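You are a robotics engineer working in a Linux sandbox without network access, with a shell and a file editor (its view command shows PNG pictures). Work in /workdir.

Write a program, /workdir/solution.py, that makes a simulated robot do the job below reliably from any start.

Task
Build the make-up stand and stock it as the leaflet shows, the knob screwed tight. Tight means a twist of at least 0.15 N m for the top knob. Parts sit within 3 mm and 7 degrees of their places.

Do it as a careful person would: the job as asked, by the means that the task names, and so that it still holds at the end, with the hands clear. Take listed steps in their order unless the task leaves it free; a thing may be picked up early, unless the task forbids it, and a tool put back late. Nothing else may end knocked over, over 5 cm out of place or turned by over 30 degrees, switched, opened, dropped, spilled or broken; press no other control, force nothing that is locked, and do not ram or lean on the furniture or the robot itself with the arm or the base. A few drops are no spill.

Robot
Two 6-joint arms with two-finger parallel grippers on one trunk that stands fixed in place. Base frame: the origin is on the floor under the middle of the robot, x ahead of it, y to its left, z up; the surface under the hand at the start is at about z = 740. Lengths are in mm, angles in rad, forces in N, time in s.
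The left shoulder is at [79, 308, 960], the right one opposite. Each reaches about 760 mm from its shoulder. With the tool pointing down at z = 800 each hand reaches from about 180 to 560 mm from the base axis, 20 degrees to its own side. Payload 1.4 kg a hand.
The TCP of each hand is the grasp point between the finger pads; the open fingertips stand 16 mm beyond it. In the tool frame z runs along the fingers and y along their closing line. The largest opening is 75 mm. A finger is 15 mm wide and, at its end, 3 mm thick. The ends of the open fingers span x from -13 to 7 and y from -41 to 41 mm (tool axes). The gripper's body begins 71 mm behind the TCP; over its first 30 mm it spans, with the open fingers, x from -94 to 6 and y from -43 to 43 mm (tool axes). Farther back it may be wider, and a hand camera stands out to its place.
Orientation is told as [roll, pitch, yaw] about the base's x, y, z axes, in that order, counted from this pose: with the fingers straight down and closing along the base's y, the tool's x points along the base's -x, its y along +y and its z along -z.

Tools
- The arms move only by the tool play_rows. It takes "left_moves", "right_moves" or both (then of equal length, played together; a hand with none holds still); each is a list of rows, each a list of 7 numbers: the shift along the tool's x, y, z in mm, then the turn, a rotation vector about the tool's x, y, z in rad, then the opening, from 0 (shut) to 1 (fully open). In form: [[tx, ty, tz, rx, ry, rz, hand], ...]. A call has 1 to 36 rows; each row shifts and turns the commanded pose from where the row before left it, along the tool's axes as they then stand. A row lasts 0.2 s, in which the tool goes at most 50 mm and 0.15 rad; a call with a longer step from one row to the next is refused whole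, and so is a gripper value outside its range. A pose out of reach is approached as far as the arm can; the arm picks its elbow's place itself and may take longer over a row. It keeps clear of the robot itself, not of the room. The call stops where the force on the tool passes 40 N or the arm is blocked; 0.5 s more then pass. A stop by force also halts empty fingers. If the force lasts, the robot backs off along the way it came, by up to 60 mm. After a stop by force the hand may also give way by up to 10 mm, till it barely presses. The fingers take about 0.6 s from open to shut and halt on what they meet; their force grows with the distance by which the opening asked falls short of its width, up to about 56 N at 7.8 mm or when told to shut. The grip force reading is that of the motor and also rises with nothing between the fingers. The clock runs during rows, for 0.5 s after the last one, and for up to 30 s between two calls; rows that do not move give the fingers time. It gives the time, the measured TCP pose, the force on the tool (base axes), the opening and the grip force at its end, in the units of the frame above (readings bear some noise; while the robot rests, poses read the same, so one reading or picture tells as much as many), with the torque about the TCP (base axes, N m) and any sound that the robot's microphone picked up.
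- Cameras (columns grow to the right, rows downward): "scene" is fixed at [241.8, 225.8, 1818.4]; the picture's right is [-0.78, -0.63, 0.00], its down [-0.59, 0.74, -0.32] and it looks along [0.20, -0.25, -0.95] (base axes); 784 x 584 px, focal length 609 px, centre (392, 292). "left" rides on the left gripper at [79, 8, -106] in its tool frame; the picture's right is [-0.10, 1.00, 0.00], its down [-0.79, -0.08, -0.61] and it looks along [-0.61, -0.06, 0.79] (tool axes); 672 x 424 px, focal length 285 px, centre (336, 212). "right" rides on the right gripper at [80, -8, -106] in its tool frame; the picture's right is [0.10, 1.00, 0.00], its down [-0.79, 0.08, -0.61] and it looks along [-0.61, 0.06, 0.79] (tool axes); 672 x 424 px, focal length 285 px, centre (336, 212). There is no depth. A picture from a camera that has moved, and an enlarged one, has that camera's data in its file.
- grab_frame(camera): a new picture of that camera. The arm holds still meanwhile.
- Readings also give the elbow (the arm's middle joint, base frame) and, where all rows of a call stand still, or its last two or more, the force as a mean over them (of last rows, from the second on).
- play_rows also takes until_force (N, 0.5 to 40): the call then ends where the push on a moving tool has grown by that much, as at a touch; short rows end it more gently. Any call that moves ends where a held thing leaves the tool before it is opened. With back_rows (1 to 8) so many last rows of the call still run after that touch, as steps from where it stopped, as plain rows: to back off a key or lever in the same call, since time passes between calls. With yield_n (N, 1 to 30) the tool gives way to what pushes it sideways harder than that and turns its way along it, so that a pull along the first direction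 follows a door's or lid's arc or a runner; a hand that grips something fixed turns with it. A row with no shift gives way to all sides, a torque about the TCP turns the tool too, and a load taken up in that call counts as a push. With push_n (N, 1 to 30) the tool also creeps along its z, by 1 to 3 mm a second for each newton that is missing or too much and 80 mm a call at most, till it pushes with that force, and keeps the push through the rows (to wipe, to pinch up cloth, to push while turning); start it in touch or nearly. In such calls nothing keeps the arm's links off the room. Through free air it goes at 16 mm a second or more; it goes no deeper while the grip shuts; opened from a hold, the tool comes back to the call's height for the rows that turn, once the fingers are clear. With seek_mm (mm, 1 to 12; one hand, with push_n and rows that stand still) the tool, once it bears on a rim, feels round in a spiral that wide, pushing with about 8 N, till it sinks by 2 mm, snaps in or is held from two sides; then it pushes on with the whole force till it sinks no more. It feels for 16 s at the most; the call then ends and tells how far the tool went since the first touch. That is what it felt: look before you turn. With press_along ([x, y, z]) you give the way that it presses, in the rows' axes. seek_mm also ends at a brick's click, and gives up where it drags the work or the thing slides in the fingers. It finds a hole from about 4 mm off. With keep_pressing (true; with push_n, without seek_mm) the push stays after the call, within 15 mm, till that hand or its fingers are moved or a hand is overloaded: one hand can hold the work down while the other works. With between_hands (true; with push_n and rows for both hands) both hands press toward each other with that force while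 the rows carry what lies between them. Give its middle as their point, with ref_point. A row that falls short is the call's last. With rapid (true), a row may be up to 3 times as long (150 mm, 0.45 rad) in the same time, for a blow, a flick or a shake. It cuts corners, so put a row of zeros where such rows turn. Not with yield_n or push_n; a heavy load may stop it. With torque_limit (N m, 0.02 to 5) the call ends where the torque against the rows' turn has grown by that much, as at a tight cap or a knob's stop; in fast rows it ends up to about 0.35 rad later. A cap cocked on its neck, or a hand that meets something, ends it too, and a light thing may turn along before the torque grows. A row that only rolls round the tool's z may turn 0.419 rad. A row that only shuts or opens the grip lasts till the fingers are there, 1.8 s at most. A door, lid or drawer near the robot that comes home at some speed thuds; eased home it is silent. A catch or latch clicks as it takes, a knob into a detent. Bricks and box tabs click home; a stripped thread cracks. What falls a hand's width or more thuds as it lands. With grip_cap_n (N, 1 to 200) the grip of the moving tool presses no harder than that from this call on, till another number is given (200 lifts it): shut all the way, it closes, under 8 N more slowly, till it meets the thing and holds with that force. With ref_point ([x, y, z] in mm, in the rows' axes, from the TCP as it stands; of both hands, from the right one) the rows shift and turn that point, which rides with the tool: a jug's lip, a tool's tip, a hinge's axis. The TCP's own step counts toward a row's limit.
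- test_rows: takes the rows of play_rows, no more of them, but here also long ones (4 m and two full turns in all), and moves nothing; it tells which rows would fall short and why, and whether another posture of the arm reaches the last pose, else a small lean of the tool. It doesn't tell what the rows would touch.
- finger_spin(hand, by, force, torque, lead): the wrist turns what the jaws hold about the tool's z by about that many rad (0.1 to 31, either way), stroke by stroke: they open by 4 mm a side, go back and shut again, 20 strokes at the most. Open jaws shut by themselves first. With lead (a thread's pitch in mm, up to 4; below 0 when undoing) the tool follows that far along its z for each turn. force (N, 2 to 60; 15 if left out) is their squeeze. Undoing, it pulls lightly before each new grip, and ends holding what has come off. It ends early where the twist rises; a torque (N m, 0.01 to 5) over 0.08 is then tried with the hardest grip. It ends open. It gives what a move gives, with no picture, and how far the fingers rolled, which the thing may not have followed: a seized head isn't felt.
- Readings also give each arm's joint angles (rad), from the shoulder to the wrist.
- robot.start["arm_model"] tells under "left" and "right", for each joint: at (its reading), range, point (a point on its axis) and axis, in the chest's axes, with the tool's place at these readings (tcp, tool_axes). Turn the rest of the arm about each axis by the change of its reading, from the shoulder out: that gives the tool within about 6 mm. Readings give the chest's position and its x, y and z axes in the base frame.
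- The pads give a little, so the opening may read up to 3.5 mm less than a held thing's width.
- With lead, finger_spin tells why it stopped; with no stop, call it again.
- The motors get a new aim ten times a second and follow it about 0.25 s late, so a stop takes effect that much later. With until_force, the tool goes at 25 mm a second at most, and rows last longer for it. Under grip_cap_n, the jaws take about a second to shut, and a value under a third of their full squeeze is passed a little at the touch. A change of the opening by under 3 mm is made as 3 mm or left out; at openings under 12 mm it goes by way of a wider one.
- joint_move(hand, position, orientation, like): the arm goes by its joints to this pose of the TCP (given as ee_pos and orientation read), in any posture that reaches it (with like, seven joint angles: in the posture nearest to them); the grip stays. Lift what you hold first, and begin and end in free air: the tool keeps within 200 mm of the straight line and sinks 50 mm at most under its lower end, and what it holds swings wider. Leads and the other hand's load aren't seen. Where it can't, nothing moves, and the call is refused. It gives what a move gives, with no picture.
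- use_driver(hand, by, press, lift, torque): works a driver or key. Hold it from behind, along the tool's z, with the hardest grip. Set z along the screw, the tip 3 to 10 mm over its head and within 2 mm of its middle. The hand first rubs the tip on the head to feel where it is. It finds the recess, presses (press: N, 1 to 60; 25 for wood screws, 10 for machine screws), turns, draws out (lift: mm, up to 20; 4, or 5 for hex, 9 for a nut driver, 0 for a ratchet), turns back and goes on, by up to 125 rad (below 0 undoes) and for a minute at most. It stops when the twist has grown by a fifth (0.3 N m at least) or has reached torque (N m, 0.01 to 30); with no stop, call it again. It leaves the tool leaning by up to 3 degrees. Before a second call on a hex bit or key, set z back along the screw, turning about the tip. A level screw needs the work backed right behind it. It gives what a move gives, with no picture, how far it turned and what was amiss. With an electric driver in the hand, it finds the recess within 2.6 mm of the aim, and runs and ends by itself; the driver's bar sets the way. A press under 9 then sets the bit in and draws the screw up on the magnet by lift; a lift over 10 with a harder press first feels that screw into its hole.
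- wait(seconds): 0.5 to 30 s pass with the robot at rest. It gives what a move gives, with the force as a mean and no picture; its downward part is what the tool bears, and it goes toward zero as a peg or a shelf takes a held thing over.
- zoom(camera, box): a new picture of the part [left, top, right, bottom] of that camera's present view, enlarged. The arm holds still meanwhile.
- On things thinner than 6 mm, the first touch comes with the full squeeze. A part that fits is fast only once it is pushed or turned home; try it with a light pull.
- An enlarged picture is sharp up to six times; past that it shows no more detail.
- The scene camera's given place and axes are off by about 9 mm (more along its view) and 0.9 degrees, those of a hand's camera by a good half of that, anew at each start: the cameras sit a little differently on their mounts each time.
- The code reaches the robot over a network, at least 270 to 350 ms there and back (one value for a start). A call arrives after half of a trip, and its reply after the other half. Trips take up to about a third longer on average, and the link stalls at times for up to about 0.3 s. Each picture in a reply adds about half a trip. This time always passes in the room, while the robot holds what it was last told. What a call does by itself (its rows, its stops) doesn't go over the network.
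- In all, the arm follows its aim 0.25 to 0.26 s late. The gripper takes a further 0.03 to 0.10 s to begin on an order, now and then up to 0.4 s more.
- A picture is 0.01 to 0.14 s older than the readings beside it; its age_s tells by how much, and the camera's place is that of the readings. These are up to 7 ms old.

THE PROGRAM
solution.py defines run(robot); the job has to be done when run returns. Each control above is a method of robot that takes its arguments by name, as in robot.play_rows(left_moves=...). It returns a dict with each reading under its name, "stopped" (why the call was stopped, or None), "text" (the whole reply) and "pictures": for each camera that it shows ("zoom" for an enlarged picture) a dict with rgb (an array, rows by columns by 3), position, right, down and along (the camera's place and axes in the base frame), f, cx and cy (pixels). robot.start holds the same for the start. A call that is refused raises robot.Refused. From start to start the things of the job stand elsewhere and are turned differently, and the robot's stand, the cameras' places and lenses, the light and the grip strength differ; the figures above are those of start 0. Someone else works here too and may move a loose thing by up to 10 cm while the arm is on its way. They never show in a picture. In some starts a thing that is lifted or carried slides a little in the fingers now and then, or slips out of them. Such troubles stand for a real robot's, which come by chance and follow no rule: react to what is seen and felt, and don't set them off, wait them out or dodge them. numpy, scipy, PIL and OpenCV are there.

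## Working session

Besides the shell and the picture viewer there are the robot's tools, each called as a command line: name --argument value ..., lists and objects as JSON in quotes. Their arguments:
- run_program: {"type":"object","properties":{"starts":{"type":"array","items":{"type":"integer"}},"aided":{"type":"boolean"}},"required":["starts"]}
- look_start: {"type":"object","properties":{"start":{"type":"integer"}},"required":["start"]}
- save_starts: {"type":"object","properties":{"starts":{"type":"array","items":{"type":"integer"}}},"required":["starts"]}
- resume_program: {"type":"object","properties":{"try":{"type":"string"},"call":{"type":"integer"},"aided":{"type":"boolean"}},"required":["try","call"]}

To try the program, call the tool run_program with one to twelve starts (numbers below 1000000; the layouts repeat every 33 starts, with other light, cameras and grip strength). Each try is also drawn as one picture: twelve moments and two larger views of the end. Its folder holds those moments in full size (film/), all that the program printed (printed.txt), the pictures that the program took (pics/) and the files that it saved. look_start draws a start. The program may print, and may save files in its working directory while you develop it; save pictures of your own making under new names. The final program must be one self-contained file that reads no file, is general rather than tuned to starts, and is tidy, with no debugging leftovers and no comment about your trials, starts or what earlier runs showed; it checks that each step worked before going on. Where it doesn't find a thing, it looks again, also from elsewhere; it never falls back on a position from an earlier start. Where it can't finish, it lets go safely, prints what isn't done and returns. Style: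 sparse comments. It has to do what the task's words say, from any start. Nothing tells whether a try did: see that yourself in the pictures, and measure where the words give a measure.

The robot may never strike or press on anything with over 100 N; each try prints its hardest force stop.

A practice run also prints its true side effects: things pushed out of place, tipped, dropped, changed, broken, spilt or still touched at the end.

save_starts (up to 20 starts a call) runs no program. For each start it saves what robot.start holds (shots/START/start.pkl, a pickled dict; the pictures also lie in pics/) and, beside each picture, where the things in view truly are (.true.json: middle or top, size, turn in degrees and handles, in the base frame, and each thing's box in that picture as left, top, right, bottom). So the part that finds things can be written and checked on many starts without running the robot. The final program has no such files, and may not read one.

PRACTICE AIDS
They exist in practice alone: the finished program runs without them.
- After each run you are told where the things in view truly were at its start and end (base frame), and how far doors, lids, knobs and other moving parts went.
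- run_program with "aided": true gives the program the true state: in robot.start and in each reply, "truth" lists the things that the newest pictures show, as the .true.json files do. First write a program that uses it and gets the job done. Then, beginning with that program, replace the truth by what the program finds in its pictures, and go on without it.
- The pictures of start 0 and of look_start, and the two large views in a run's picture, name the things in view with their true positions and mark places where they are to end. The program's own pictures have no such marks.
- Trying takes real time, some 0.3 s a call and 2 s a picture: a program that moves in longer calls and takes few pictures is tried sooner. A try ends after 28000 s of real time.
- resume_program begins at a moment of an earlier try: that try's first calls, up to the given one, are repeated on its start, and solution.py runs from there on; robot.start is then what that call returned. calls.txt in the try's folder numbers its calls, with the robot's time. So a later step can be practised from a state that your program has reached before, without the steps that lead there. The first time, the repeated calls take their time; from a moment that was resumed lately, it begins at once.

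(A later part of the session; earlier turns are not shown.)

```bash
cd /workdir; cat src/job.py | head -340
```

```text
from collections import Counter
from itertools import islice

from arm import *

ORDER = ["large tier", "panel", "jar", "small tier", "knob", "varnish", "lipstick"]
TOLERANCE = {"jar": 1.5, "varnish": 1.4, "lipstick": 1.0, "knob": 1.1, "panel": 1.3}
NUDGED = np.array([0.6, 0.6, 0, 0, 0, 0.006])
SLIP = np.array([0.8, 0.2, 0.8, 0.008, 0.03, 0.008])
KNOB_GAP = 52


class DeadEnd(Trouble):
    pass


class Fitting:
    """Brings a held thing down into a seat, and watches both with the hand's camera."""

    def __init__(self, job, arm, thing, seat, rest):
        self.job, self.world, self.arm, self.thing, self.seat, self.rest = job, job.world, arm, thing, seat, rest
        self.bias = TIPPED if seat.tipped else pose()

    def aim(self, height, x=0.0, y=0.0, turn=0.0):
        return self.seat.pose() @ pose(rz(turn), (x, y, height)) @ self.bias @ self.rest @ inv(self.thing.T)

    def miss(self):
        return offset(self.seat.pose(), self.thing.pose() @ inv(self.bias @ self.rest))

    def height(self, x=0.0):
        miss = self.miss()
        return miss[2] - x * miss[4]

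    def off_line(self):
        """Sideways miss, tilt and, where it matters, the turn, in mm."""
        x, shape = self.miss(), self.thing.shape
        return max(norm(x[:2]), abs(x[5]) * 35 if shape.period else 0, norm(x[3:5]) * 25)

    def look(self, whole=False):
        thing, parent = self.thing, self.seat.parent
        if not self.job.holds(self.arm):
            raise Trouble("it slipped out")
        around = np.vstack([apply(thing.pose(), thing.shape.skin * 1.15), apply(self.seat.pose(), CUBE * (40, 40, 12))])
        view = self.world.picture(self.arm.name, None if whole else around)
        if parent and parent.kind == "rack":
            parent.loosen(4 * NUDGED)
        near = [t for t in self.world.things if parent and t.rides(parent.root()) and t.shape.bounds[0] > 60]
        seen = self.world.look(view, None if whole else [thing] + near)
        self.job.say("look", thing in seen, any(t in seen for t in near), self.miss()[:3], np.degrees(self.miss()[3:]))
        if parent and parent.shape.rough and parent.missed > 2:
            raise Trouble("the stand is not where it was")

    def look_again(self):
        """After a touch both may have moved a little."""
        self.thing.loosen(SLIP, inv(self.thing.T))
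        if self.seat.parent:
            self.seat.parent.root().loosen(NUDGED)
        self.look()

    def line_up(self, top):
        """The joints stick, so each correction is made by coming down anew."""
        for k, more in enumerate((0, 0, 0, 0.1, 0.2, 0.4, 0.7, 1.2)):
            tolerance = more + (TOLERANCE.get(self.thing.kind, 0.8) if self.seat.parent else 4)
            self.arm.trim(1.0 if k < 2 else 0.55)
            self.arm.slide(self.aim(top + 14), self.aim(top + 5), pace=5, still=2)
            if self.off_line() < tolerance + 0.7 or k == 1:
                self.look()
                if self.off_line() < tolerance and self.height() > top + 1:
                    return

    def sink(self, height, lag, free, *shift, corner=0.0):
        """Goes down till the thing, or a corner of it, is below a height; False if it is held up."""
        for extra in (1, 3.5, 6.5) if self.thing.kind == "panel" else (3, 6.5):
            self.arm.slide(self.aim(height - lag - extra, *shift), pace=3, still=1)
            self.look_again()
            if self.height(corner) < height:
                return True
            if self.arm.push > free + 4:
                break
        return False

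    def stir(self, height):
        """Feels about for the opening in widening circles."""
        a = np.linspace(0, 5 * np.pi, 26)
        turn = 3 * DEG * np.sin(1.7 * a) * bool(self.thing.shape.period)
        self.arm.slide(*(self.aim(height, r * np.cos(b), r * np.sin(b), t) for r, b, t in zip(1.5 + a / 5, a, turn)),
                       self.aim(height), pace=14)

    def wedge(self, lag, free):
        """A tipped panel has its outer corner in. Pushed against the rim, its inner one clears the hub."""
        shift = np.zeros(2)
        for turn in np.array([0, 0, 1, -1]) * DEG:
            shift += np.clip(4.5 - self.miss()[0], 1, 4.5), -0.5 * self.miss()[1]
            self.arm.sidestep(self.aim(9.7, *shift, turn), lag)
            self.job.say("wedge", shift, self.miss()[:3])
            if self.sink(5.3, lag, free, *shift, turn, corner=-34.5):
                return True
            if self.height() > self.seat.mouth - 3 or self.miss()[0] > 6 or shift[0] > 10:
                break
        return False

    def enter(self, top):
        """A panel that is held up is tried a little to either side, a tier a little turned; other things feel about."""
        panel, bias, turned = self.thing.kind == "panel", self.bias, 0
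        for attempt, side in enumerate((0, 0, 1, -1, 2, -2)):
            self.bias = pose(None, (0, 1.2 * side * panel, 0)) @ bias
            if "tier" in self.thing.kind and top < self.seat.mouth:
                self.world.turn_post((side - turned) * 7 * DEG)
                turned = side
            self.line_up(top)
            lag, free, past = np.clip(self.height() - top - 5, -3, 3), self.arm.push, max(top - 5, 2)
            inside = self.sink(past, lag, free)
            if not inside and not panel and (attempt or self.thing.shape.period):
                self.job.say("blocked")
                self.stir(top - 4 - lag)
                self.look_again()
                inside = self.height() < past + 2.5 and self.sink(past, lag, free)
            self.bias = bias
            if inside and (not self.seat.tipped or self.wedge(lag, free)):
                return
            self.job.say("again")
            self.arm.slide(self.aim(top + 14), self.aim(top + 7), pace=5, still=1)
        self.world.turn_post(-turned * 7 * DEG)
        raise Trouble("it does not go in")

    def thread(self):
        """Sets the knob on its stud and turns it till the thread has it."""
        for attempt in range(4):
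            self.line_up(self.seat.mouth)
            low = 6 - np.clip(self.height() - self.seat.mouth - 5, -3, 3)
            self.arm.slide(self.aim(low + 1), pace=3, still=1)
            if attempt:
                self.stir(low + 1)
            self.arm.slide(*(self.aim(low, turn=a) for a in FIRST_TURN), pace=14, still=1)
            self.look_again()
            if self.height() < 9.7:
                return
            self.job.say("blocked")
            self.arm.slide(*(self.aim(low + 3, turn=a) for a in FIRST_TURN[::-1]), self.aim(low + 3), pace=14)
            self.arm.slide(self.aim(self.seat.mouth + 14), self.aim(self.seat.mouth + 7), pace=5, still=1)
        raise Trouble("it does not go on")

    def lower(self):
        """A tier held by its rim jams when it tips toward the hand, so it is tipped slightly away."""
        free, step, jams = self.arm.push, 10, 0
        reach = (self.rest @ inv(self.thing.T))[:3, 3] * (1, 1, 0)
        self.bias = pose(expm(np.cross(reach, UP) / 86 * 0.8 * DEG * (norm(reach) > 60)))
        while self.height() > 13:
            height = max(self.height() - step, 7)
            self.arm.slide(self.aim(height), pace=3)
            step = 16
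            if self.height() > 50 or self.arm.push > free + 3:
                self.look_again()
            if self.height() > min(height + 6, height + step - 2) or self.arm.push > free + 6:
                step, jams = 8, jams + 1
                self.job.say("jam")
                if jams > 5:
                    raise Trouble("it sticks")
                for _ in range(2):
                    self.arm.slide(self.aim(self.height() + 3), pace=3, still=1)
                    self.look_again()
        self.bias = pose()
        for height in (-1.5, -4):
            if self.height() > 1 and self.arm.push < free + 5:
                self.arm.slide(self.aim(height), pace=3, still=1)
        if self.height() > 3:
            self.look_again()
        if self.height() > 6:
            raise Trouble("it does not go down")


class Screwing:
    """Turns the knob in strokes. It is tight when it drags the whole stand round, which takes about 0.3 N m."""

    def __init__(self, job):
        self.job, self.world = job, job.world
        self.knob, self.tier, self.base = (job.world.one(kind) for kind in ("knob", "small tier", "base"))
        choices = [(job.plan.sweep(self.knob, name, grasp), name, grasp) for name in SIDE for grasp in GRASPS["knob"]]
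        self.angles, name, self.grasp = max(choices, key=lambda c: min(len(c[0]), 37) + 4 * c[2].merit - 99 * (len(c[0]) < 8))
        if len(self.angles) < 8:
            raise Trouble("no hand can turn the knob")
        self.arm, self.pace = job.arms[name], 42 + 6 * max(self.grasp.merit, -3)

    def height(self):
        return self.knob.within(self.base)[0][2, 3] - 120

    def aim(self, angle, down=0.0):
        return pose(rz(angle), apply(self.base.pose(), (120 + self.height() - down) * UP)) @ self.grasp.T

    def look(self, turn):
        """Gives the angle by which the stand has gone round clockwise."""
        before = heading(self.base.pose())
        self.base.loosen((1.5, 1.5, 0, 0, 0, turn))
        self.knob.loosen((0.1, 0.1, 0.6, 0, 0, 0))
        self.world.look(self.world.picture(self.arm.name, apply(self.tier.pose(), CUBE * (70, 70, 30) + 30 * UP)), [self.tier, self.knob])
        self.job.say("knob h %.2f" % self.height(), self.base.pose()[:2, 3], "%.1f" % np.degrees(heading(self.base.pose())), "twist", self.arm.twist)
        return wrap(before - heading(self.base.pose()), QUARTER)

    def stroke(self):
        """Near the end it goes in short parts. True if the stand came along."""
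        arm, angles, dragged = self.arm, self.angles, 0.0
        arm.trim(0.4)
        arm.slide(self.aim(angles[0]), still=1)
        arm.grip(0)
        if not 24 < arm.hand.gap < 32:
            raise Trouble("the grip on the knob is amiss")
        if self.height() > 2.6:
            arm.slide(*(self.aim(a, 1) for a in angles[::2]), pace=self.pace)
            return False
        for part in np.array_split(angles, len(angles) // 5):
            arm.slide(*(self.aim(a, 1.5) for a in part), pace=self.pace)
            if arm.twist > 0.17 or dragged > 4 * DEG:
                dragged += self.look(0.2)
            if dragged > 14 * DEG or arm.twist > 0.65 and self.height() < 1.6:
                return True
        return False

    def run(self):
        arm, job, heights = self.arm, self.job, []
        job.go(arm, backed(self.aim(self.angles[0]), SHORT_BACK), KNOB_GAP)
        self.world.look(self.world.picture(arm.name))
        arm.trim()
        arm.slide(self.aim(self.angles[0]), pace=8, still=2)
        self.look(0.01)
        while len(heights) < 16 or self.height() < heights[-16] - 0.8:
            job.mark()
            heights.append(self.height())
            if self.knob.missed > 1:
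                self.world.lose(self.knob)
                raise Trouble("the knob is gone")
            tight = self.stroke()
            arm.grip(KNOB_GAP)
            if not tight:
                arm.slide(*(self.aim(a) for a in self.angles[::-2]), pace=self.pace + 5, still=2)
                tight = abs(self.look(0.25)) > 20 * DEG
            if tight:
                arm.withdraw(backed(arm.pose(), SHORT_BACK), 9)
                arm.synced = False
                self.look(0.05)
                if self.height() < 3:
                    return
                break
        raise Trouble("the knob does not go down")


class Job:
    def __init__(self, robot):
        self.world = World(robot)
        self.plan = Planner(self.world)
        self.arms = {name: Arm(self.world, name) for name in SIDE}
        self.rests = {name: self.resting_places(name) for name in SIDE}
        self.busy, self.seats, self.examined, self.tight = set(SIDE), {}, [], False

    def say(self, *words):
        pass

    def mark(self):
        pass

    def resting_places(self, name):
        """Poses beside the table, first those that hide least of it from the fixed camera."""
        eye, s = self.world.eyes["scene"].pose()[:3, 3], SIDE[name]
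        rays = np.mgrid[300:760:50, -500:501:50, 770:771].reshape(3, -1).T - eye
        rays /= norm(rays)[:, None]

        def hidden(T):
            pts, radii = link_balls(forward(name, solve(name, T)[0]))
            along = rays @ (pts - eye).T
            return (((pts - eye) ** 2).sum(1) - along ** 2 < (radii + 10) ** 2).any(1).sum()

        return sorted((pose(tool_axes(s * a, 0), shoulder(name) + rz(s * a) @ (r, 0, 30))
                       for r in (230, 280) for a in np.array([45, 65, 85, 105]) * DEG if r * np.sin(a) < 265), key=hidden)

    def held(self, arm):
        return [t for t in self.world.things if t.rides(arm.hand.tool)]

    def holds(self, arm):
        return bool(self.held(arm)) and arm.hand.gap > max(arm.grasp.width - 12, 1.5)

    def load(self, arm):
        return np.vstack([np.zeros((0, 3))] + [apply(t.within(arm.hand.tool)[0], t.shape.skin) for t in self.held(arm)])

    def go(self, arm, T, gap=None, short=False):
        """Takes the hand through free air to T, with the other one out of the way."""
        for name in self.busy - {arm.name}:
            self.park(self.arms[name])
        self.busy.add(arm.name)
        arm.sync()
        arm.lead = np.zeros(6)
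        self.fly(arm, T, gap, short)

    def fly(self, arm, T, gap=None, short=False):
        """With short, it stops before the way gets narrow."""
        held, load = self.held(arm), self.load(arm)
        widest = round(max(arm.hand.gap, gap or 0))
        goal, margin = solve(arm.name, T)
        way = self.plan.route(arm.name, solve(arm.name, arm.pose())[0], goal, widest, held, load) if margin > -0.06 else None
        if way is None:
            raise Trouble("no free way")
        clear = self.plan.room(arm.name, way, widest, held, load)
        end = max(np.flatnonzero(clear > 14), default=0) + 1 if short else len(way)
        arm.gap = arm.gap if gap is None else float(np.clip(gap, 0, 75))
        if end > 1:
            arm.follow(way[:end], clear[:end])

    def park(self, arm):
        if arm.name in self.busy:
            arm.sync()
            self.fly(arm, self.rests[arm.name][0])
            self.busy.discard(arm.name)

    def overlook(self, name, point, height, gap=12, side=0.0):
        """Brings the hand's camera this high above a point, to look at it from behind or from a side; False if it can't."""
        arm, out = self.arms[name], rz(side) @ (point - shoulder(name)) * (1, 1, 0)
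        for lean in np.array([15, 28, 40, 50]) * DEG:
            T = pose(tool_axes(np.arctan2(out[1], out[0]), lean))
            eye = point + height * (UP - np.tan(lean + 0.38) * out / norm(out))
            T[:3, 3] = eye - (T @ arm.hand.eye.T)[:3, 3]
            q, margin = solve(name, T)
            if margin > 0.1 and self.plan.room(name, q[None], gap)[0] > 35:
                with suppress(Trouble):
                    self.go(arm, T, gap)
                    return True
        return False

    def circle(self, point, sides):
        """Brings a hand's camera to up to three sides of a point in turn, and yields the hand's name."""
        hands = sorted(SIDE, key=lambda name: (name not in self.busy, -SIDE[name] * point[1]))
        return islice((name for name in hands for side in sides
                       if any(self.overlook(name, point, height, 75, side) for height in (190, 250))), 3)

    def inspect(self, name, point, height):
        """Looks at a part of the table for whatever is missing."""
        world = self.world
        if not self.overlook(name, np.asarray(point, float), height):
            return False
        view = world.picture(name)
        world.look(view)
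        dropped = [t for t in world.things if t.lost and t.kind in STAINS]
        world.discover([(view, (230, -620), (830, 620))], [k for k in COUNTS if k in ("large tier", "small tier") or k not in [t.kind for t in dropped]])
```

```bash
cd /workdir; sed -n 341,700p src/job.py
```

```text
        for thing, places in [(t, world.clues(view, t, np.r_[t.middle()[:2], TABLE + 15])) for t in dropped if t.lost]:
            for place in places[:2]:
                if thing.lost and all(norm(place - p) > 40 for kind, p in self.examined if kind == thing.kind):
                    self.examined.append((thing.kind, place))
                    self.examine(thing, place)
        return True

    def examine(self, thing, place):
        """Looks closely from several sides to tell how a lost thing lies."""
        world, sights, best, place = self.world, [], [], np.array(place)
        for name in self.circle(place, (0, 0.8, -0.8)):
            world.look(world.picture(name))
            view = world.picture(name, place + CUBE * (thing.size() + 12))
            for spot in world.clues(view, thing, place)[:1]:
                sights.insert(0, (view, view.eye.pose()))
                poses = [T for _, T in best[:5]] + world.guesses(view, thing, spot)
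                best = sorted((world.agreement(thing, T, sights) for T in poses), key=lambda b: -b[0])
                self.say("examine", *("%.2f/%.0f" % (s, np.degrees(tilt(T))) for s, T in best[:8]))
            if not best or best[0][0] < 0.2:
                return
            place[:] = apply(best[0][1], STAINS[thing.kind][1] * UP)
        if best and best[0][0] > 0.42:
            world.settle(view, thing, inv(view.eye.pose()) @ best[0][1], 0.03)
            self.say("found", thing.kind, thing.middle(), np.degrees(tilt(thing.pose())))
            any(self.claim(thing, seat) for seat in self.free_seats(thing.kind) + self.plan.stops(thing) if seat.parent)

    def claim(self, thing, seat):
        """Notes it if a thing sits in this seat."""
        up = np.clip(offset(seat.pose(), thing.pose())[2], 0, 8) if thing.kind == "knob" else 0
        goals = raised(seat.T, up) @ turns(thing.shape)
        x = offset(seat.parent.pose() @ goals, thing.pose())
        k = norm(x[:, 3:]).argmin()
        if not (norm(x[k, :2]) < (8 if "tier" in thing.kind else 4) and abs(x[k, 2]) < 2.5 and norm(x[k, 3:5]) < 0.1 and abs(x[k, 5]) < 0.15):
            return False
        thing.attach(seat.parent)
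        thing.constrain(seat.parent, goals[k], (0.5, 0.5, 0.4 + up / 2, 0.01, 0.01, 0.03 if thing.shape.period else 8))
        thing.seat = seat if seat in self.seats[thing.kind] else None
        return True

    def glance(self, arm, thing):
        around = apply(thing.pose(), thing.shape.skin * 1.2) + np.resize(CUBE, (100, 3)) * 12
        return self.world.look(self.world.picture(arm.name, around), [thing])

    def scan(self):
        for arm in self.arms.values():
            self.park(arm)
        self.world.scan_table()

    def search(self, everywhere=True):
        """Looks for what is missing with the hands' cameras: where it was last, then all over the table."""
        places, self.examined = [(*t.middle()[:2], TABLE) for t in self.world.things if t.lost], []
        for point in places + [(x, y, TABLE) for y in (380, 100, -100, -380) for x in (420, 600) if everywhere]:
            if set(self.world.missing()) - {"leaflet"}:
                any(self.inspect("left" if point[1] > 0 else "right", point, height) for height in (280, 200))

    def survey(self):
        """Finds the things; each arm then looks at some of them, which tells how it truly stands."""
        world = self.world
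        self.scan()
        for name, kind in (("right", "small tier"), ("left", "large tier")):
            for kind, y, height in ((kind, 220 * SIDE[name], 300), ("base", 0, 190)):
                known = world.all(kind)
                if self.inspect(name, known[0].middle() if known else (520, y, TABLE), height) and kind == "base" and world.all(kind):
                    self.glance(self.arms[name], world.one(kind))
        self.search()
        if not all(world.all(kind) for kind in ("base", "large tier", "small tier", "rack")):
            raise Trouble("parts of the stand are not to be found")
        self.plan.mark_ground()
        self.seats = {kind: seats(world, kind) for kind in ORDER}

    def take(self, move):
        world, arm, thing, grasp = self.world, self.arms[move.hand], move.thing, move.grasp
        hold, gap = inv(thing.pose()) @ move.pick, grasp.width + 2 * grasp.spare

        def aim(back):
            return backed(thing.pose() @ hold, back)

        self.go(arm, aim(BACK), gap)
        seen = world.look(world.picture(arm.name))
        self.say("seen", thing in seen, offset(move.pick, aim(0))[:3])
        if thing.missed and not self.glance(arm, thing) and thing.root() not in seen:
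            world.lose(thing.root())
            raise Trouble("it is gone")
        if thing.missed > 2:
            world.lose(thing)
            raise Trouble("it is gone")
        if norm(offset(move.pick, aim(0)) * (1, 1, 1, 90, 90, 90 if thing.shape.period else 0)) > 15 \
                or self.plan.hand_room(aim(np.array([0, 14, 30.0])), gap, [thing]).min() < 0:
            return False
        arm.trim()
        arm.slide(aim(30), pace=8, still=1)
        self.glance(arm, thing)
        if norm(arm.pose()[:3, 3] - aim(30)[:3, 3]) > 15:
            raise Trouble("it has moved")
        arm.trim()
        arm.slide(aim(0), pace=8, still=1)
        for _ in range(3):
            miss = offset(aim(0), arm.pose())
            self.say("at grasp", miss[:3], np.degrees(miss[3:]))
            if norm(miss * (0.8, 1.3, 0.8, 40, 20, 30 if thing.shape.period else 0)) < 2.4:
                break
            arm.trim(0.8)
            arm.slide(aim(11), aim(0), pace=6, still=2)
        before = offset(hold, inv(thing.pose()) @ arm.pose())
        if norm(before[:3]) > 7:
            raise Trouble("the fingers are held up")
        arm.grip(0)
        self.say("gap", arm.hand.gap, "of", grasp.width)
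        if not max(grasp.width - 4, 1.5) < arm.hand.gap < grasp.width + 3:
            arm.grip(gap)
            raise Trouble("the grip is amiss")
        thing.reset(arm.hand.tool, inv(nudge(hold, before * (1, 0, 1, 0, 1, 0))), np.zeros(6))
        thing.loosen((1.2, 0.5, 1.2, 0.02, 0.025, 0.02), inv(thing.T))
        thing.seat, arm.grasp = None, grasp._replace(T=hold)
        arm.withdraw(raised(arm.pose(), LIFT), 7)
        if thing.kind != "base":
            self.glance(arm, thing)
        return True

    def put(self, arm, thing, seat):
        grasp = arm.grasp._replace(T=inv(thing.T))
        score = self.plan.places(thing, arm.name, grasp, seat)[1]
        if score.max() == -np.inf:
            score = self.plan.places(thing, arm.name, arm.grasp, seat)[1]
        if score.max() == -np.inf:
            raise Trouble("there is no room for the hand")
        fittings = [Fitting(self, arm, thing, seat, seat.rest @ turn) for turn in turns(thing.shape)]
        on_post = [f for f in fittings if "tier" in thing.kind and seat.parent and f.off_line() < 8 and f.height() < seat.mouth]
        fitting = on_post[0] if on_post else fittings[score.argmax()]
        if not on_post:
            self.bring(fitting)
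        try:
            self.fit(fitting)
        except Trouble:
            if self.holds(arm):
                arm.lead = np.zeros(6)
                arm.slide(raised(arm.pose(), max(seat.mouth + 2 * HOVER - fitting.height(), HOVER)), pace=4)
            raise
        self.let_go(arm, thing, seat)
        self.say("put", fitting.miss()[:3], np.degrees(fitting.miss()[3:]))
        self.confirm(thing, seat)

    def confirm(self, thing, seat):
        """Checks that a thing is where it was put; in doubt, from other sides."""
        def there():
            return not thing.missed and (not seat.parent or self.claim(thing, seat))

        if seat.parent and not (thing.sure > 0.62 and there()):
            for name in self.circle(thing.middle(), (0.8, -0.8, 0)):
                view = self.world.picture(name, thing.root().middle() + CUBE * (thing.root().size() + 15))
                thing.seat = None
                thing.loosen((2, 1, 3, 0.02, 0.07, 0.02), pose(None, thing.shape.bounds[1] / 2 * UP))
                self.world.look(view, [t for t in self.world.things if t.rides(thing.root())])
                self.say("confirm", "%.2f" % thing.sure, offset(seat.pose(), thing.pose())[:3])
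                if thing.sure > 0.62 and there():
                    break
        if thing.root() is not thing and (thing.root().missed or thing.root().lost):
            thing.seat = seat if seat in self.seats[thing.kind] else None
        elif thing.missed:
            self.world.lose(thing)
        elif not there():
            thing.attach(None)
            thing.seat = None

    def review(self):
        """Looks after things that are no longer seen in their seats, as long as they can be got at."""
        exposed = ("varnish", "lipstick") if self.done("small tier") else ("panel", "jar")
        base = self.world.one("base")
        for thing in self.world.things:
            if thing.kind in exposed and thing.seat and thing.missed > 1 and not (base.missed or base.lost):
                self.say("review", thing.kind)
                self.confirm(thing, thing.seat)

    def bring(self, fitting):
        """A panel comes down well clear of the post."""
        arm, thing, seat = fitting.arm, fitting.thing, fitting.seat
        if "tier" in thing.kind and seat.parent:
            self.peek(arm, fitting)
        height = seat.mouth + HOVER
        out = next((x for x in (14, 10, 6, 3) if seat.tipped and solve(arm.name, fitting.aim(height + 15, x))[1] > 0.02), 0)
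        self.go(arm, fitting.aim(height, out), short=True)
        thing.loosen(SLIP, inv(thing.T))
        fitting.look(whole=True)
        if norm(fitting.miss()[:3] - (out, 0, height)) > 12:
            arm.trim()
            self.fly(arm, fitting.aim(height, out))

    def fit(self, fitting):
        kind, seat = fitting.thing.kind, fitting.seat
        if not seat.parent:
            fitting.line_up(0)
        elif kind == "knob":
            return fitting.thread()
        else:
            for top in (seat.mouth, seat.mouth - 15) if "tier" in kind else (seat.mouth,):
                if fitting.height() > top - 12:
                    fitting.enter(top)
        fitting.lower()

    def peek(self, arm, fitting):
        """A tier will hide the stand, so the camera first looks past its rim."""
        tier, base, best = fitting.thing, fitting.seat.parent, []
        hover = fitting.aim(fitting.seat.mouth + HOVER + 15)
        shown = base if tier.kind == "large tier" else self.world.one("large tier")
        for T in pose(None, rz(np.arange(12) * np.pi / 6) @ (115, 0, 0)) @ hover:
            (q, margin), V = solve(arm.name, T), inv(T @ arm.hand.eye.T)
            if margin > 0.05 and self.plan.room(arm.name, q[None], round(arm.hand.gap), [tier], self.load(arm))[0] > 20:
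                edges = seen_edges(self.world.lenses[arm.name], shown.shape, V @ shown.pose(), [(tier.shape, V @ T @ tier.T, 3)])
                best.append((len(edges) - norm(T[:3, 3] - arm.pose()[:3, 3]) / 5, T))
        if best:
            self.go(arm, max(best, key=lambda b: b[0])[1])
            fitting.look(whole=True)

    def let_go(self, arm, thing, seat):
        thing.attach(seat.parent)
        arm.grip(self.plan.opening(arm.pose(), thing, arm.grasp))
        arm.withdraw(backed(arm.pose(), BACK), 9)
        thing.loosen((1, 1, 1.2, 0.02, 0.02, 0.02))
        if seat.parent:
            thing.root().loosen(2 * NUDGED)
        else:
            self.world.ground(thing)
        self.world.look(self.world.picture(arm.name), [t for t in self.world.things if t.rides(thing.root())])

    def shift_stand(self, arm, base, seat):
        """Carries the stand by its post, just clear of the table."""
        start = raised(base.pose(), TABLE - base.pose()[2, 3])
        steps = glide(pose(rz(heading(start)), start[:3, 3]), seat.T, 8) @ inv(base.T)
        arm.trim()
        arm.slide(*raised(steps, 12), pace=12, still=1)
        arm.trim()
        arm.slide(raised(steps[-1], -1), pace=4)
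        arm.lead = np.zeros(6)
        arm.slide(arm.pose(), pace=5, still=1)
        self.let_go(arm, base, seat)

    def set_down(self, arm):
        """Frees the hand: at a clear place if it can, else right where it is."""
        thing = self.held(arm)[0].root()
        stops = [] if thing.kind == "base" else self.plan.stops(thing) + self.plan.beds(thing) * (thing.kind in RESCUES)
        for stop in sorted(stops, key=lambda s: 20 * tilt(s.rest) - self.plan.places(thing, arm.name, arm.grasp, s)[1].max())[:2]:
            with suppress(Trouble):
                if self.holds(arm):
                    self.put(arm, thing, stop)
        if self.holds(arm):
            free = arm.push
            while apply(thing.pose(), thing.shape.skin)[:, 2].min() > TABLE + 1 and arm.push < free + 6 and self.holds(arm):
                arm.slide(raised(arm.pose(), -4), pace=4, still=1)
            self.let_go(arm, thing, Seat(None, thing.pose(), 0))

    def free_hands(self):
        for arm in (self.arms[name] for name in sorted(self.busy)):
            with suppress(Trouble):
                if self.holds(arm):
                    self.set_down(arm)
            with suppress(Trouble):
                for thing in self.held(arm)[:1]:
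                    self.world.lose(thing.root())
                gap = round(min(arm.hand.gap + 8, 75))
                if self.plan.hand_room(arm.pose()[None], gap, ())[0] < 15:
                    arm.grip(gap)
                    arm.withdraw(backed(arm.pose(), 40), 8)
                self.world.look(self.world.picture(arm.name))

    def recover(self):
        """Gets the hands free and clear after a mishap, and looks what has become of the things."""
        self.free_hands()
        with suppress(Trouble):
            self.search(False)
        with suppress(Trouble):
            self.scan()

    def step(self, kind):
        """Makes one move toward getting the things of a kind into their seats."""
        world = self.world
        world.watch_table()
        if any(t.missed > 1 and t.parent is None for t in world.things):
            self.scan()
        things = [t for t in world.all(kind) if t.seat is None and not t.lost]
        if not things or any(t.lost for t in world.things):
            self.search()
            things = [t for t in world.all(kind) if t.seat is None and not t.lost]
        if world.one("base").lost:
            raise DeadEnd("the stand is not to be found")
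        move = things and self.plan.next_move(things, self.free_seats(kind))
        if not move:
            raise DeadEnd("it is out of reach" if things else "it is not to be found")
        self.say("MOVE", move.thing.kind, move.thing.pose()[:2, 3], move.hand, "lean %.0f" % np.degrees(np.pi - tilt(move.grasp.T)),
                 "score %.0f" % move.score, "to", move.seat.pose()[:3, 3])
        self.plan.failed.append(move)
        if self.take(move):
            (self.shift_stand if move.thing.kind == "base" else self.put)(self.arms[move.hand], move.thing, move.seat)
        self.plan.failed.pop()

    def free_seats(self, kind):
        return [s for s in self.seats[kind] if all(t.seat is not s for t in self.world.things)]

    def done(self, kind):
        return bool(self.seats) and not self.free_seats(kind) and (self.tight or kind != "knob")

    def undone(self):
        return [kind for kind in ORDER if not self.done(kind)]

    def build(self):
        """Works on the first step of the leaflet that is not done, till all are."""
        tries, troubles = Counter(), Counter()
        if not self.seats:
            self.survey()
        while self.undone():
            kind = self.undone()[0]
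            tries[kind] += 1
            if tries[kind] > 14 + 4 * len(self.seats[kind]):
                raise Trouble(f"{kind}: it does not stay in its seat")
            self.mark()
            try:
                if self.free_seats(kind):
                    self.step(kind)
                else:
                    Screwing(self).run()
                    self.tight = True
            except Exception as trouble:
                self.say("TROUBLE", trouble)
                self.recover()
                troubles[kind] += 3 if isinstance(trouble, DeadEnd) else 1
                if troubles[kind] > 7:
                    raise Trouble(f"{kind}: {trouble}")
            with suppress(Trouble):
                self.review()

    def finish(self):
        for arm in self.arms.values():
            with suppress(Trouble):
                self.park(arm)
        print("Not done: " + ", ".join(self.undone()) if self.undone() else "The stand is built and stocked, and its knob is tight.")
```

```bash
cd /workdir; cat tmp/w6.py; cat src/arm.py; cat src/kin.py
```

```text
from i2 import *
import glob
n=sorted(int(f.split('/')[-1][:-4]) for f in glob.glob('/workdir/runs/036_start13/ck/*'))[-1]
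j,_=pickle.load(open(f'/workdir/runs/036_start13/ck/{n}.pkl','rb'))
t=[t for t in j.world.all('jar') if not t.seat][0];print(t.pose()[:3,3],t.lost)
for k,g in enumerate(GRASPS['jar']):
    T,s=j.plan.picks(t,'left',g)
    st=np.array([backed(T,b) for b in(0,14,30,BACK)]+[raised(T,LIFT)]);q,m=solve('left',st)
    pl=[j.plan.places(t,h,g,s_)[1].max() for s_ in j.free_seats('jar') for h in SIDE]
    print(k,'pick %.0f'%s.max(),'n',(s>-np.inf).sum(),'margin %.2f'%m.min(0).max(),np.degrees(q[0,m.min(0).argmax()]),'trunk %.0f'%trunk_room(apply(st[[0,-2]],HAND_BALLS[:,:3]),HAND_BALLS[:,3]).min(0).max(),np.round(pl))
print(len(j.plan.stops(t)))
from contextlib import suppress

from plan import *

SLACK = np.array([0.05, 0.38, 0.28, 0.66, 0.35, 0.4]) * DEG


class Trouble(Exception):
    pass


class Arm:
    """Moves one arm by rows; poses given to it are where the fingers are truly to be."""

    def __init__(self, world, name):
        self.world, self.robot, self.name, self.hand = world, world.robot, name, world.hands[name]
        self.told, self.synced, self.grasp = self.hand.read, False, None
        self.gap, self.lead, self.push, self.twist = 75.0, np.zeros(6), 0.0, 0.0

    def pose(self):
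        return self.hand.tool.pose()

    def reading(self, T):
        """What the joints read when the fingers truly stand at T."""
        joints = self.hand.joints
        q = solve(self.name, T @ inv(self.hand.tool.within(joints)[0]))[0]
        return 2 * q - joints.true(q)

    def command(self, T):
        q = np.clip(self.reading(T) + self.lead, LOW + 0.005, HIGH - 0.005)
        q[2] = max(q[2], CRANK + 0.06)
        return forward(self.name, q)[-1]

    def lag(self):
        return solve(self.name, self.told)[0] - self.hand.joints.q

    def trim(self, share=1.0):
        """Makes up from now on for what the joints lag behind their command."""
        if self.push > 13:
            raise Trouble("something is in the way")
        self.lead = self.lead + share * (np.clip(self.lag(), -0.07, 0.07) - self.lead)

    def sync(self):
        """After a stop the commanded pose is known only roughly; this sets it anew."""
        if not self.synced or self.gap and np.abs(self.lag()).max() > 2.2 * DEG:
            T = self.command(self.pose())
            yaw, pitch, roll = Rot.from_matrix(T[:3, :3] @ DOWN).as_euler("ZYX")
            like = np.insert(self.hand.joints.q, 2, 0).tolist()
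            try:
                self.world.note(self.robot.joint_move(hand=self.name, position=T[:3, 3].tolist(), orientation=[roll, pitch, yaw], like=like))
                self.told, self.synced = T, True
            except self.robot.Refused:
                pass

    def play(self, steps):
        for k in range(0, len(steps), 36):
            rows = np.c_[steps[k:k + 36], np.full(len(steps[k:k + 36]), self.gap / 75)]
            try:
                reply = self.robot.play_rows(**{self.name + "_moves": rows.tolist()})
            except self.robot.Refused as refusal:
                raise Trouble(str(refusal))
            self.world.note(reply)
            self.push, self.twist = reply[self.name + "_ft_force"][2], reply[self.name + "_ft_torque"][2]
            for row in rows:
                self.told = nudge(self.told, row[:6])
            halted = reply["stopped"] or "would meet" in reply["text"] and "the robot is in its own way"
            if halted or "out of reach" in reply["text"]:
                self.told, self.synced = self.hand.read, False
            if halted:
                raise Trouble(halted)

    def slide(self, *targets, pace=10.0, still=0):
        """Goes straight from target to target, by at most pace mm a row."""
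        poses = [self.told]
        for T in targets:
            A, B = poses[-1], self.command(T)
            n = int(travel(np.array([A, B]))[0] / pace) + 1
            poses += list(nudge(A, np.outer(np.arange(1, n + 1) / n, offset(A, B))))
        poses = np.array(poses + poses[-1:] * still)
        self.play(offset(poses[:-1], poses[1:]))

    def sidestep(self, T, lag):
        """A short move off the way down, on which the tool trails by lag; joints that turn back get a head start."""
        lead, here = self.lead, self.reading(self.pose())
        down, way = (np.clip((self.reading(U) - here) / (0.3 * DEG), -1, 1) for U in (raised(self.pose(), -9), T))
        self.lead = lead + SLACK * (way - down)
        self.slide(raised(T, -lag), pace=2.5, still=1)
        self.lead = lead

    def withdraw(self, T, pace):
        """Goes back the way it came; the wrist sticks most, so it gets a head start."""
        self.lead[3] = SLACK[3] * np.clip((self.reading(T)[3] - self.hand.joints.q[3]) / (2 * DEG), -1, 1)
        self.slide(self.pose(), T, pace=pace)

    def follow(self, way, clear):
        """Goes through postures, slowly where there is little room and toward the end."""
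        steps = travel(forward(self.name, way)[-1]) + 1e-6
        left = np.cumsum(steps[::-1])[::-1]
        ticks = np.r_[0, np.cumsum(steps / np.clip(np.minimum(clear[1:] + 6, 14 + left / 3), 10, 42))]
        at = np.linspace(0, ticks[-1], int(ticks[-1]) + 2)[1:]
        self.slide(*forward(self.name, np.array([np.interp(at, ticks, q) for q in way.T]).T)[-1], pace=47, still=1)

    def grip(self, gap):
        self.gap = float(np.clip(gap, 0, 75))
        self.play(np.zeros((1, 6)))
from collections import namedtuple

import numpy as np
from scipy.spatial.transform import Rotation as Rot

DOWN = np.diag([-1.0, 1.0, -1.0])
UP = np.array([0.0, 0.0, 1.0])
SIDE = {"left": 1.0, "right": -1.0}
DEG = np.pi / 180


def about(axis, a):
    i, j = (axis + 1) % 3, (axis + 2) % 3
    R = np.zeros(np.shape(a) + (3, 3))
    R[..., axis, axis] = 1
    R[..., i, i] = R[..., j, j] = np.cos(a)
    R[..., j, i] = np.sin(a)
    R[..., i, j] = -R[..., j, i]
    return R


def rx(a):
    return about(0, a)


def ry(a):
    return about(1, a)


def rz(a):
    return about(2, a)


def pose(R=None, p=(0, 0, 0)):
    R = np.eye(3) if R is None else R
    T = np.zeros(np.broadcast_shapes(R.shape[:-2], np.shape(p)[:-1]) + (4, 4))
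    T[..., :3, :3], T[..., :3, 3], T[..., 3, 3] = R, p, 1
    return T


def inv(T):
    R = np.swapaxes(T[..., :3, :3], -1, -2)
    return pose(R, -(R @ T[..., :3, 3:])[..., 0])


def apply(T, pts):
    if T.ndim == 2:
        return np.asarray(pts, float) @ T[:3, :3].T + T[:3, 3]
    return np.asarray(pts, float) @ np.swapaxes(T[..., :3, :3], -1, -2) + T[..., None, :3, 3]


def expm(v):
    return Rot.from_rotvec(np.array(v)).as_matrix()


def logm(R):
    return Rot.from_matrix(R).as_rotvec()


def nudge(T, x):
    x = np.asarray(x, float)
    return T @ pose(expm(x[..., 3:]), x[..., :3])


def offset(A, B):
    D = inv(A) @ B
    return np.concatenate([D[..., :3, 3], logm(D[..., :3, :3])], -1)


def adjoint(T):
    """Turns a twist in T's own axes into the same motion in its parent's."""
    R = T[:3, :3]
    return np.block([[R, np.cross(T[:3, 3], R.T).T], [np.zeros((3, 3)), R]])


def raised(T, height):
    return pose(None, np.multiply.outer(height, UP)) @ T


def heading(T):
    return np.arctan2(T[..., 1, 0], T[..., 0, 0])


def tilt(T):
    return np.arccos(np.clip(T[..., 2, 2], -1, 1))


def norm(v):
    return np.linalg.norm(v, axis=-1)


def wrap(a, period=2 * np.pi):
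    return (a + period / 2) % period - period / 2


def tool_axes(yaw, lean):
    """Fingers leaning forward by lean from straight down, closing along a level line."""
    return rz(yaw) @ ry(-np.asarray(lean)) @ DOWN


def read_pose(reply, hand):
    r, p, y = reply[hand + "_orientation"]
    return pose(rz(y) @ ry(p) @ rx(r) @ DOWN, reply[hand + "_ee_pos"])


LOW = np.array([-2.58, -1.535, 0.035, -1.535, 0.035, -2.059])
HIGH = np.array([3.01, 2.059, 3.054, 1.535, 3.106, 2.059])
UPPER, FORE, WRIST, HAND, OFFSET = 264.0, np.hypot(245.0, 60.0), 74.0, 166.25, 44.0
CRANK = np.arctan2(60.0, 245.0)


def shoulder(hand):
    return np.array([60, 300 * SIDE[hand], 960])


def forward(hand, q):
    """Frames of the six joints' links and of the tool."""
    s, q = SIDE[hand], np.moveaxis(np.asarray(q), -1, 0)
    T1 = pose(rz(-s * q[0]), shoulder(hand))
    T2 = T1 @ pose(ry(q[1]), (20, 0, 0))
    T3 = T2 @ pose(ry(q[2] - np.pi / 2), (0, 0, UPPER))
    T4 = T3 @ pose(ry(q[3]), (245, 0, 60))
    T5 = T4 @ pose(rz(s * (q[4] - np.pi / 2)), (WRIST, 0, 0))
    T6 = T5 @ pose(rx(-s * q[5]))
    return [T1, T2, T3, T4, T5, T6, T6 @ pose(ry(np.pi / 2), (HAND, 0, -OFFSET))]


def solve(hand, T):
    """Joint angles for tool poses (elbow up) and their least distance from a limit; below 0 is out of reach."""
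    s = SIDE[hand]
    w = T[..., :3, 3] - HAND * T[..., :3, 2] - OFFSET * T[..., :3, 0] - shoulder(hand)
    turn = np.arctan2(w[..., 1], w[..., 0])
    R = rz(-turn) @ T[..., :3, :3]
    swing = np.arcsin(np.clip(R[..., 1, 2], -1, 1))
    pitch = np.arctan2(-R[..., 2, 2], R[..., 0, 2])
    roll = rz(-swing) @ ry(-pitch) @ R @ ry(-np.pi / 2)
    a = norm(w[..., :2]) - 20 - WRIST * np.cos(pitch)
    b = w[..., 2] + WRIST * np.sin(pitch)
    d = np.hypot(a, b)
    bend = np.arccos(np.clip((d * d - UPPER ** 2 - FORE ** 2) / (2 * UPPER * FORE), -1, 1))
    q1 = np.arctan2(a, b) - np.arctan2(FORE * np.sin(bend), UPPER + FORE * np.cos(bend))
    q2 = bend + CRANK
    q = np.stack([-s * turn, q1, q2, pitch - q1 - q2 + np.pi / 2, np.pi / 2 + s * swing,
                  -s * np.arctan2(roll[..., 2, 1], roll[..., 1, 1])], -1)
    return q, np.minimum(np.minimum(q - LOW, HIGH - q).min(-1) - 0.07, (UPPER + FORE - d) / 100)
```

```bash
cd /workdir/tmp; OMP_NUM_THREADS=1 python w6.py; grep -n "base\|stand" ../runs/036_start13/printed.txt | head; ls ../runs/036_start13 | head -20; cat ../src/world.py | head -280
```

```text
[212.2 445.5 740. ] False
0 pick -inf n 0 margin 0.57 [-44.6  17.4 138.3  24.3  90.    4.3] trunk 1 [ 12. -inf]
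1 pick -inf n 0 margin 0.38 [-43.8   7.9 149.3  19.9  75.3 -78.6] trunk -10 [-inf -inf]
2 pick -inf n 0 margin 0.36 [-35.4   8.  150.2  19.7 114.9  85. ] trunk -4 [-inf -inf]
3 pick -inf n 0 margin 0.30 [-59.1   7.2 154.1  13.5  56.4 -80.6] trunk 1 [-inf -inf]
4 pick -inf n 0 margin 0.25 [-21.8   9.8 154.8  12.8 131.9  86. ] trunk 6 [-inf -inf]
5 pick -inf n 0 margin 0.17 [-70.7   9.4 161.3  -0.   41.7 -77.6] trunk 19 [ 11. -inf]
6 pick -inf n 0 margin 0.18 [-73.8   8.9 160.5   4.5  40.3 -82.1] trunk 28 [ 12. -inf]
7 pick -inf n 0 margin 0.12 [-10.4  11.4 161.3   2.5 143.9  84.1] trunk 32 [  4. -inf]
8 pick -inf n 0 margin 0.02 [ -8.   14.2 160.6   3.5 147.   88. ] trunk 33 [-inf -inf]
16
calls.txt
ck
film
film.png
lay.pkl
log.txt
ov
pics
printed.txt
snap
solution.py
from shapes import *

STATES = 240
RACKED = np.array([2, 0.4, 0.2, 0.02, 0.002, 0.01])
IN_PLANE = np.array([3, 0, 3, 0, 0.09, 0])
PLAY = np.array([0.12, 0.035, 0.035, 0.035, 0.035, 0.035]) * DEG
WOBBLE = np.array([0.7, 0.7, 0.7, 0.003, 0.003, 0.003])


class Filter:
    """A Kalman filter over the errors of the arms, the cameras and the things."""

    def __init__(self):
        self.P = np.zeros((STATES, STATES))
        self.members, self.used = [], 0

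    def claim(self, member, sigma):
        member.filter, member.at = self, slice(self.used, self.used + len(sigma))
        self.members.append(member)
        self.used += len(sigma)
        self.fade(member.at, 0, sigma)

    def fade(self, at, keep, sigma):
        self.P[at] *= keep
        self.P[:, at] *= keep
        self.P[at, at] += np.diag((1 - keep ** 2) * np.square(sigma))

    def spread(self, J):
        return J @ self.P @ J.T

    def learn(self, J, pull, shrink):
        K = self.P @ J.T
        self.P -= K @ shrink @ K.T
        self.P = (self.P + self.P.T) / 2
        for member in self.members:
            member.correct((K @ pull)[member.at])


class Frame:
    """An uncertain pose in a parent frame, or in the room."""

    def __init__(self, kalman, parent, T, sigma):
        self.parent, self.T = parent, T
        kalman.claim(self, sigma)

    def pose(self):
        return self.parent.pose() @ self.T if self.parent else self.T

    def rates(self):
        J = adjoint(inv(self.T)) @ self.parent.rates() if self.parent else np.zeros((6, STATES))
        J[:, self.at] += np.eye(6)
        return J

    def correct(self, x):
        self.T = nudge(self.T, x)

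    def within(self, other):
        """The pose in another frame, and how it depends on the filter's state."""
        if other is None:
            return self.pose(), self.rates()
        T = inv(other.pose()) @ self.pose()
        return T, self.rates() - adjoint(inv(T)) @ other.rates()

    def attach(self, parent):
        F = np.eye(STATES)
        self.T, F[self.at] = self.within(parent)
        self.parent, self.filter.P = parent, self.filter.spread(F)

    def reset(self, parent, T, sigma):
        self.parent, self.T = parent, T
        self.filter.fade(self.at, 0, sigma)

    def loosen(self, sigma, axes=np.eye(4)):
        A = adjoint(axes)
        self.filter.P[self.at, self.at] += A * np.square(sigma) @ A.T

    def constrain(self, other, T, sigma):
        """Takes it as known that this frame lies at T in the other, in whose axes sigma counts."""
        (now, J), A = self.within(other), adjoint(pose(T[:3, :3].T))
        W = np.linalg.inv(self.filter.spread(J) + A * np.square(sigma) @ A.T)
        self.filter.learn(J, W @ offset(now, T), W)

    def root(self):
        return self.parent.root() if isinstance(self.parent, Thing) else self

    def rides(self, other):
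        return self is other or isinstance(self.parent, Frame) and self.parent.rides(other)


class Joints:
    """The end of an arm as it truly stands: the joint readings with their offsets, sag and play."""

    def __init__(self, kalman, hand, q):
        self.hand, self.q, self.x = hand, q, np.zeros(15)
        kalman.claim(self, np.r_[np.array([1.5, 2, 2, 2, 2, 2, 0.6, 0.6, 0.6]) * DEG, PLAY])

    def basis(self, q):
        frames = forward(self.hand, q)
        weight = (frames[4][:3, 3] + frames[6][:3, 3]) / 2
        levers = [(weight - T[:3, 3]) @ frames[0][:3, 0] / 400 for T in frames[1:4]]
        return np.hstack([np.eye(6), np.eye(6)[:, 1:4] * levers, np.eye(6)])

    def true(self, q=None):
        q = self.q if q is None else q
        return q + self.basis(q) @ self.x

    def pose(self):
        return forward(self.hand, self.true())[-1]

    def rates(self):
        J = np.zeros((6, STATES))
        J[:, self.at] = offset(self.pose(), forward(self.hand, self.true() + 1e-5 * np.eye(6))[-1]).T / 1e-5 @ self.basis(self.q)
        return J

    def correct(self, x):
        self.x = self.x + x


class Hand:
    """What is known of one arm, its fingers and its camera."""

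    def __init__(self, kalman, name, start):
        self.name, self.filter, self.read = name, kalman, read_pose(start, name)
        self.gap = start[name + "_finger_gap"]
        self.joints = Joints(kalman, name, solve(name, self.read)[0])
        flange = Frame(kalman, self.joints, pose(), [1.5] * 3 + [0.005] * 3)
        self.tool = Frame(kalman, flange, pose(), WOBBLE)
        view = View(start["pictures"][name])
        self.mount = inv(self.read) @ view.T
        self.eye = Frame(kalman, self.tool, inv(self.find_fingers(view)), [0.3] * 3 + [0.002] * 3)

    def find_fingers(self, view):
        shape, given = finger_outline(self.gap), inv(self.mount)
        shifts = np.mgrid[-12:13:4, -12:13:4, -18:19:3].reshape(3, -1).T
        start = search(view, shape, given @ pose(None, shifts), 4)[0][1]
        found = fit(view, shape, start, given, np.diag([36, 36, 36, 6e-5, 6e-5, 6e-5]), reaches=(6, 5, 4, 3, 2, 2))
        return found.T if found.quality > 0.6 else given

    def moved_to(self, read):
        way = norm(offset(self.read, read) * (1, 1, 1, 150, 150, 150))
        if way > 0.25:
            self.read, self.joints.q = read, solve(self.name, read)[0]
            keep = np.exp(-way / 2)
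            self.joints.x[9:] *= keep
            self.filter.fade(slice(self.joints.at.stop - 6, self.joints.at.stop), keep, PLAY)
            keep = np.exp(-way / 200)
            self.tool.T = nudge(pose(), keep * offset(pose(), self.tool.T))
            self.filter.fade(self.tool.at, keep, WOBBLE)

    def balls(self):
        pts, radii = link_balls(forward(self.name, self.joints.true()))
        grip = gripper_balls(self.gap)
        return np.vstack([pts, apply(self.tool.pose(), grip[:, :3])]), np.r_[radii, grip[:, 3]]


class Thing(Frame):
    def __init__(self, kalman, kind, parent, T, sigma):
        super().__init__(kalman, parent, T, sigma)
        self.kind, self.shape = kind, SHAPES[kind]
        self.seat, self.lost, self.missed, self.sure = None, False, 0, 0.0

    def middle(self):
        return apply(self.pose(), UP * self.shape.bounds[1] / 2)

    def size(self):
        return np.hypot(self.shape.bounds[0], self.shape.bounds[1] / 2)

    def astray(self):
        """Whether it has come to rest otherwise than upright on the table or in a holder."""
        return not self.parent and (self.kind == "panel" or tilt(self.T) > 0.1 or self.T[2, 3] > TABLE + 4)

    def footprint(self):
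        return self.middle()[:2], self.size() if self.astray() else self.shape.bounds[0]


COUNTS = {"leaflet": 1, "large tier": 1, "rack": 1, "small tier": 1, "base": 1, "lipstick": 4, "varnish": 4, "jar": 4, "knob": 1,
          "panel": 4}
TURNS = {"leaflet": np.arange(-24, 25, 4) * DEG, "rack": np.arange(0, 180, 9) * DEG}
# The colour that gives a fallen thing away, and how high up on it the middle of that colour lies.
STAINS = {"jar": ("pink", 12), "varnish": ("red", 17), "lipstick": ("navy", 36), "knob": ("gold", 17), "panel": ("green", 38),
          "large tier": (None, 10), "small tier": (None, 10)}


@lru_cache
def attitudes(kind):
    """The turns, some 15 degrees apart, in which a thing may come to rest."""
    steepest = 45 if "tier" in kind else 90 if kind == "panel" else 180
    return np.array([rz(yaw) @ ry(slope) @ rz(spin) for slope in np.arange(0, steepest + 1, 15) * DEG
                     for yaw in np.linspace(0, 2 * np.pi, max(round(24 * np.sin(slope)), 1), endpoint=False)
                     for spin in np.arange(12 if kind == "panel" else 1) * 15 * DEG])


class World:
    """Finds the things in pictures and keeps track of them."""

    def __init__(self, robot):
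        self.robot, self.filter, self.things = robot, Filter(), []
        self.hands = {name: Hand(self.filter, name, robot.start) for name in SIDE}
        self.eyes = {name: hand.eye for name, hand in self.hands.items()}
        self.eyes["scene"] = Frame(self.filter, None, View(robot.start["pictures"]["scene"]).T, [6, 6, 10] + [0.012] * 3)
        self.lenses = {name: View(robot.start["pictures"][name]) for name in self.eyes}

    def all(self, kind):
        return [t for t in self.things if t.kind == kind]

    def one(self, kind):
        return self.all(kind)[0]

    def note(self, reply):
        for name, hand in self.hands.items():
            hand.moved_to(read_pose(reply, name))
            hand.gap = reply[name + "_finger_gap"]

    def picture(self, camera, around=None):
        """Takes a picture; around gives points that an enlarged one has to hold."""
        lens = self.lenses[camera]
        if around is None:
            return self.view(camera, self.robot.grab_frame(camera=camera)["pictures"][camera])
        uv = np.clip(lens.project(apply(inv(self.eyes[camera].pose()), around)), 0, (lens.w, lens.h))
        full = np.array([lens.w, lens.h]) / 2
        half = full * np.clip((np.ptp(uv, axis=0) / 2 / full).max(), 0.17, 1)
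        if half[0] > 0.9 * full[0]:
            return self.picture(camera)
        centre = np.clip((uv.min(0) + uv.max(0)) / 2, half, 2 * full - half)
        box = [int(v) for v in (*(centre - half), *(centre + half))]
        return self.view(camera, self.robot.zoom(camera=camera, box=box)["pictures"]["zoom"])

    def view(self, camera, pic):
        view = View(pic, self.lenses[camera].white)
        view.eye = self.eyes[camera]
        if view.f > 1.2 * self.lenses[camera].f:
            view.grey = self.lenses[camera].grey
        if camera in self.hands:
            hand = self.hands[camera]
            hand.moved_to(view.T @ inv(hand.mount))
            for hull in finger_hulls(hand.gap):
                view.cover(apply(inv(hand.eye.T), hull), 0.8)
        for name, hand in self.hands.items():
            if name != camera:
                pts, radii = hand.balls()
                view.blot(apply(inv(view.eye.pose()), pts), radii + 8)
        return view

    def figure(self, thing, view):
        """The shape by which a thing is known in a picture, and the things that make it up."""
        if thing.kind != "rack":
            return thing.shape, [thing]
        eye = inv(thing.pose()) @ view.eye.pose()[:, 3]
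        return rack(self.racked(), tuple(x for x in (-1, 1) if x * eye[0] < 25)), [t for t in self.things if t.rides(thing)]

    def racked(self):
        """The slots of the rack that hold a panel."""
        return tuple(sorted(round(t.T[1, 3] / 38 + 1.5) for t in self.all("panel") if t.parent in self.all("rack")))

    def screens(self, camera, T, size, skip):
        """What may hide a thing at T (camera axes)."""
        V, found = inv(camera), []
        for t in self.things:
            p, q = apply(V, t.middle()), T[:3, 3]
            along = np.clip(p @ q / (q @ q), 0, 1)
            if t not in skip and not t.lost and norm(p - along * q) < t.size() + 2 * size * along:
                found.append((t.shape, V @ t.pose(), 0.0 if t.shape.bounds[0] > 50 else 1.0))
        return found

    def measure(self, view, thing, least=0.5):
        """Refines a thing's pose from a picture: True if it is there, False if not, None if the picture can't tell."""
        (shape, parts), (T, J), thing.sure = self.figure(thing, view), thing.within(view.eye), 0.0
        middle, eye = apply(T, UP * shape.bounds[1] / 2), inv(T)[:3, 3]
        if middle[2] < 30:
            return None
        screens = self.screens(view.eye.pose(), T, thing.size(), parts)
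        way, dot = middle @ T[:3, :3] / norm(middle), middle[2] / view.f
        floor = np.zeros((6, 6))
        floor[:3, :3] = np.eye(3) * (0.15 + 0.3 * dot) ** 2 + np.outer(way, way) * (0.003 * norm(middle)) ** 2
        floor[3:, 3:] = np.eye(3) * ((0.15 + 0.2 * dot) / thing.size()) ** 2
        if thing.kind == "base":
            floor[5, 5] = min(0.03 + 0.25 * dot ** 2, 0.6) ** 2  # the post's turn shows only faintly
        A = adjoint(pose(None, UP * shape.bounds[1] / 2))
        S = self.filter.spread(J) + A @ floor @ A.T
        if not shape.rough and np.trace(S[:3, :3]) - way @ S[:3, :3] @ way > 250:
```

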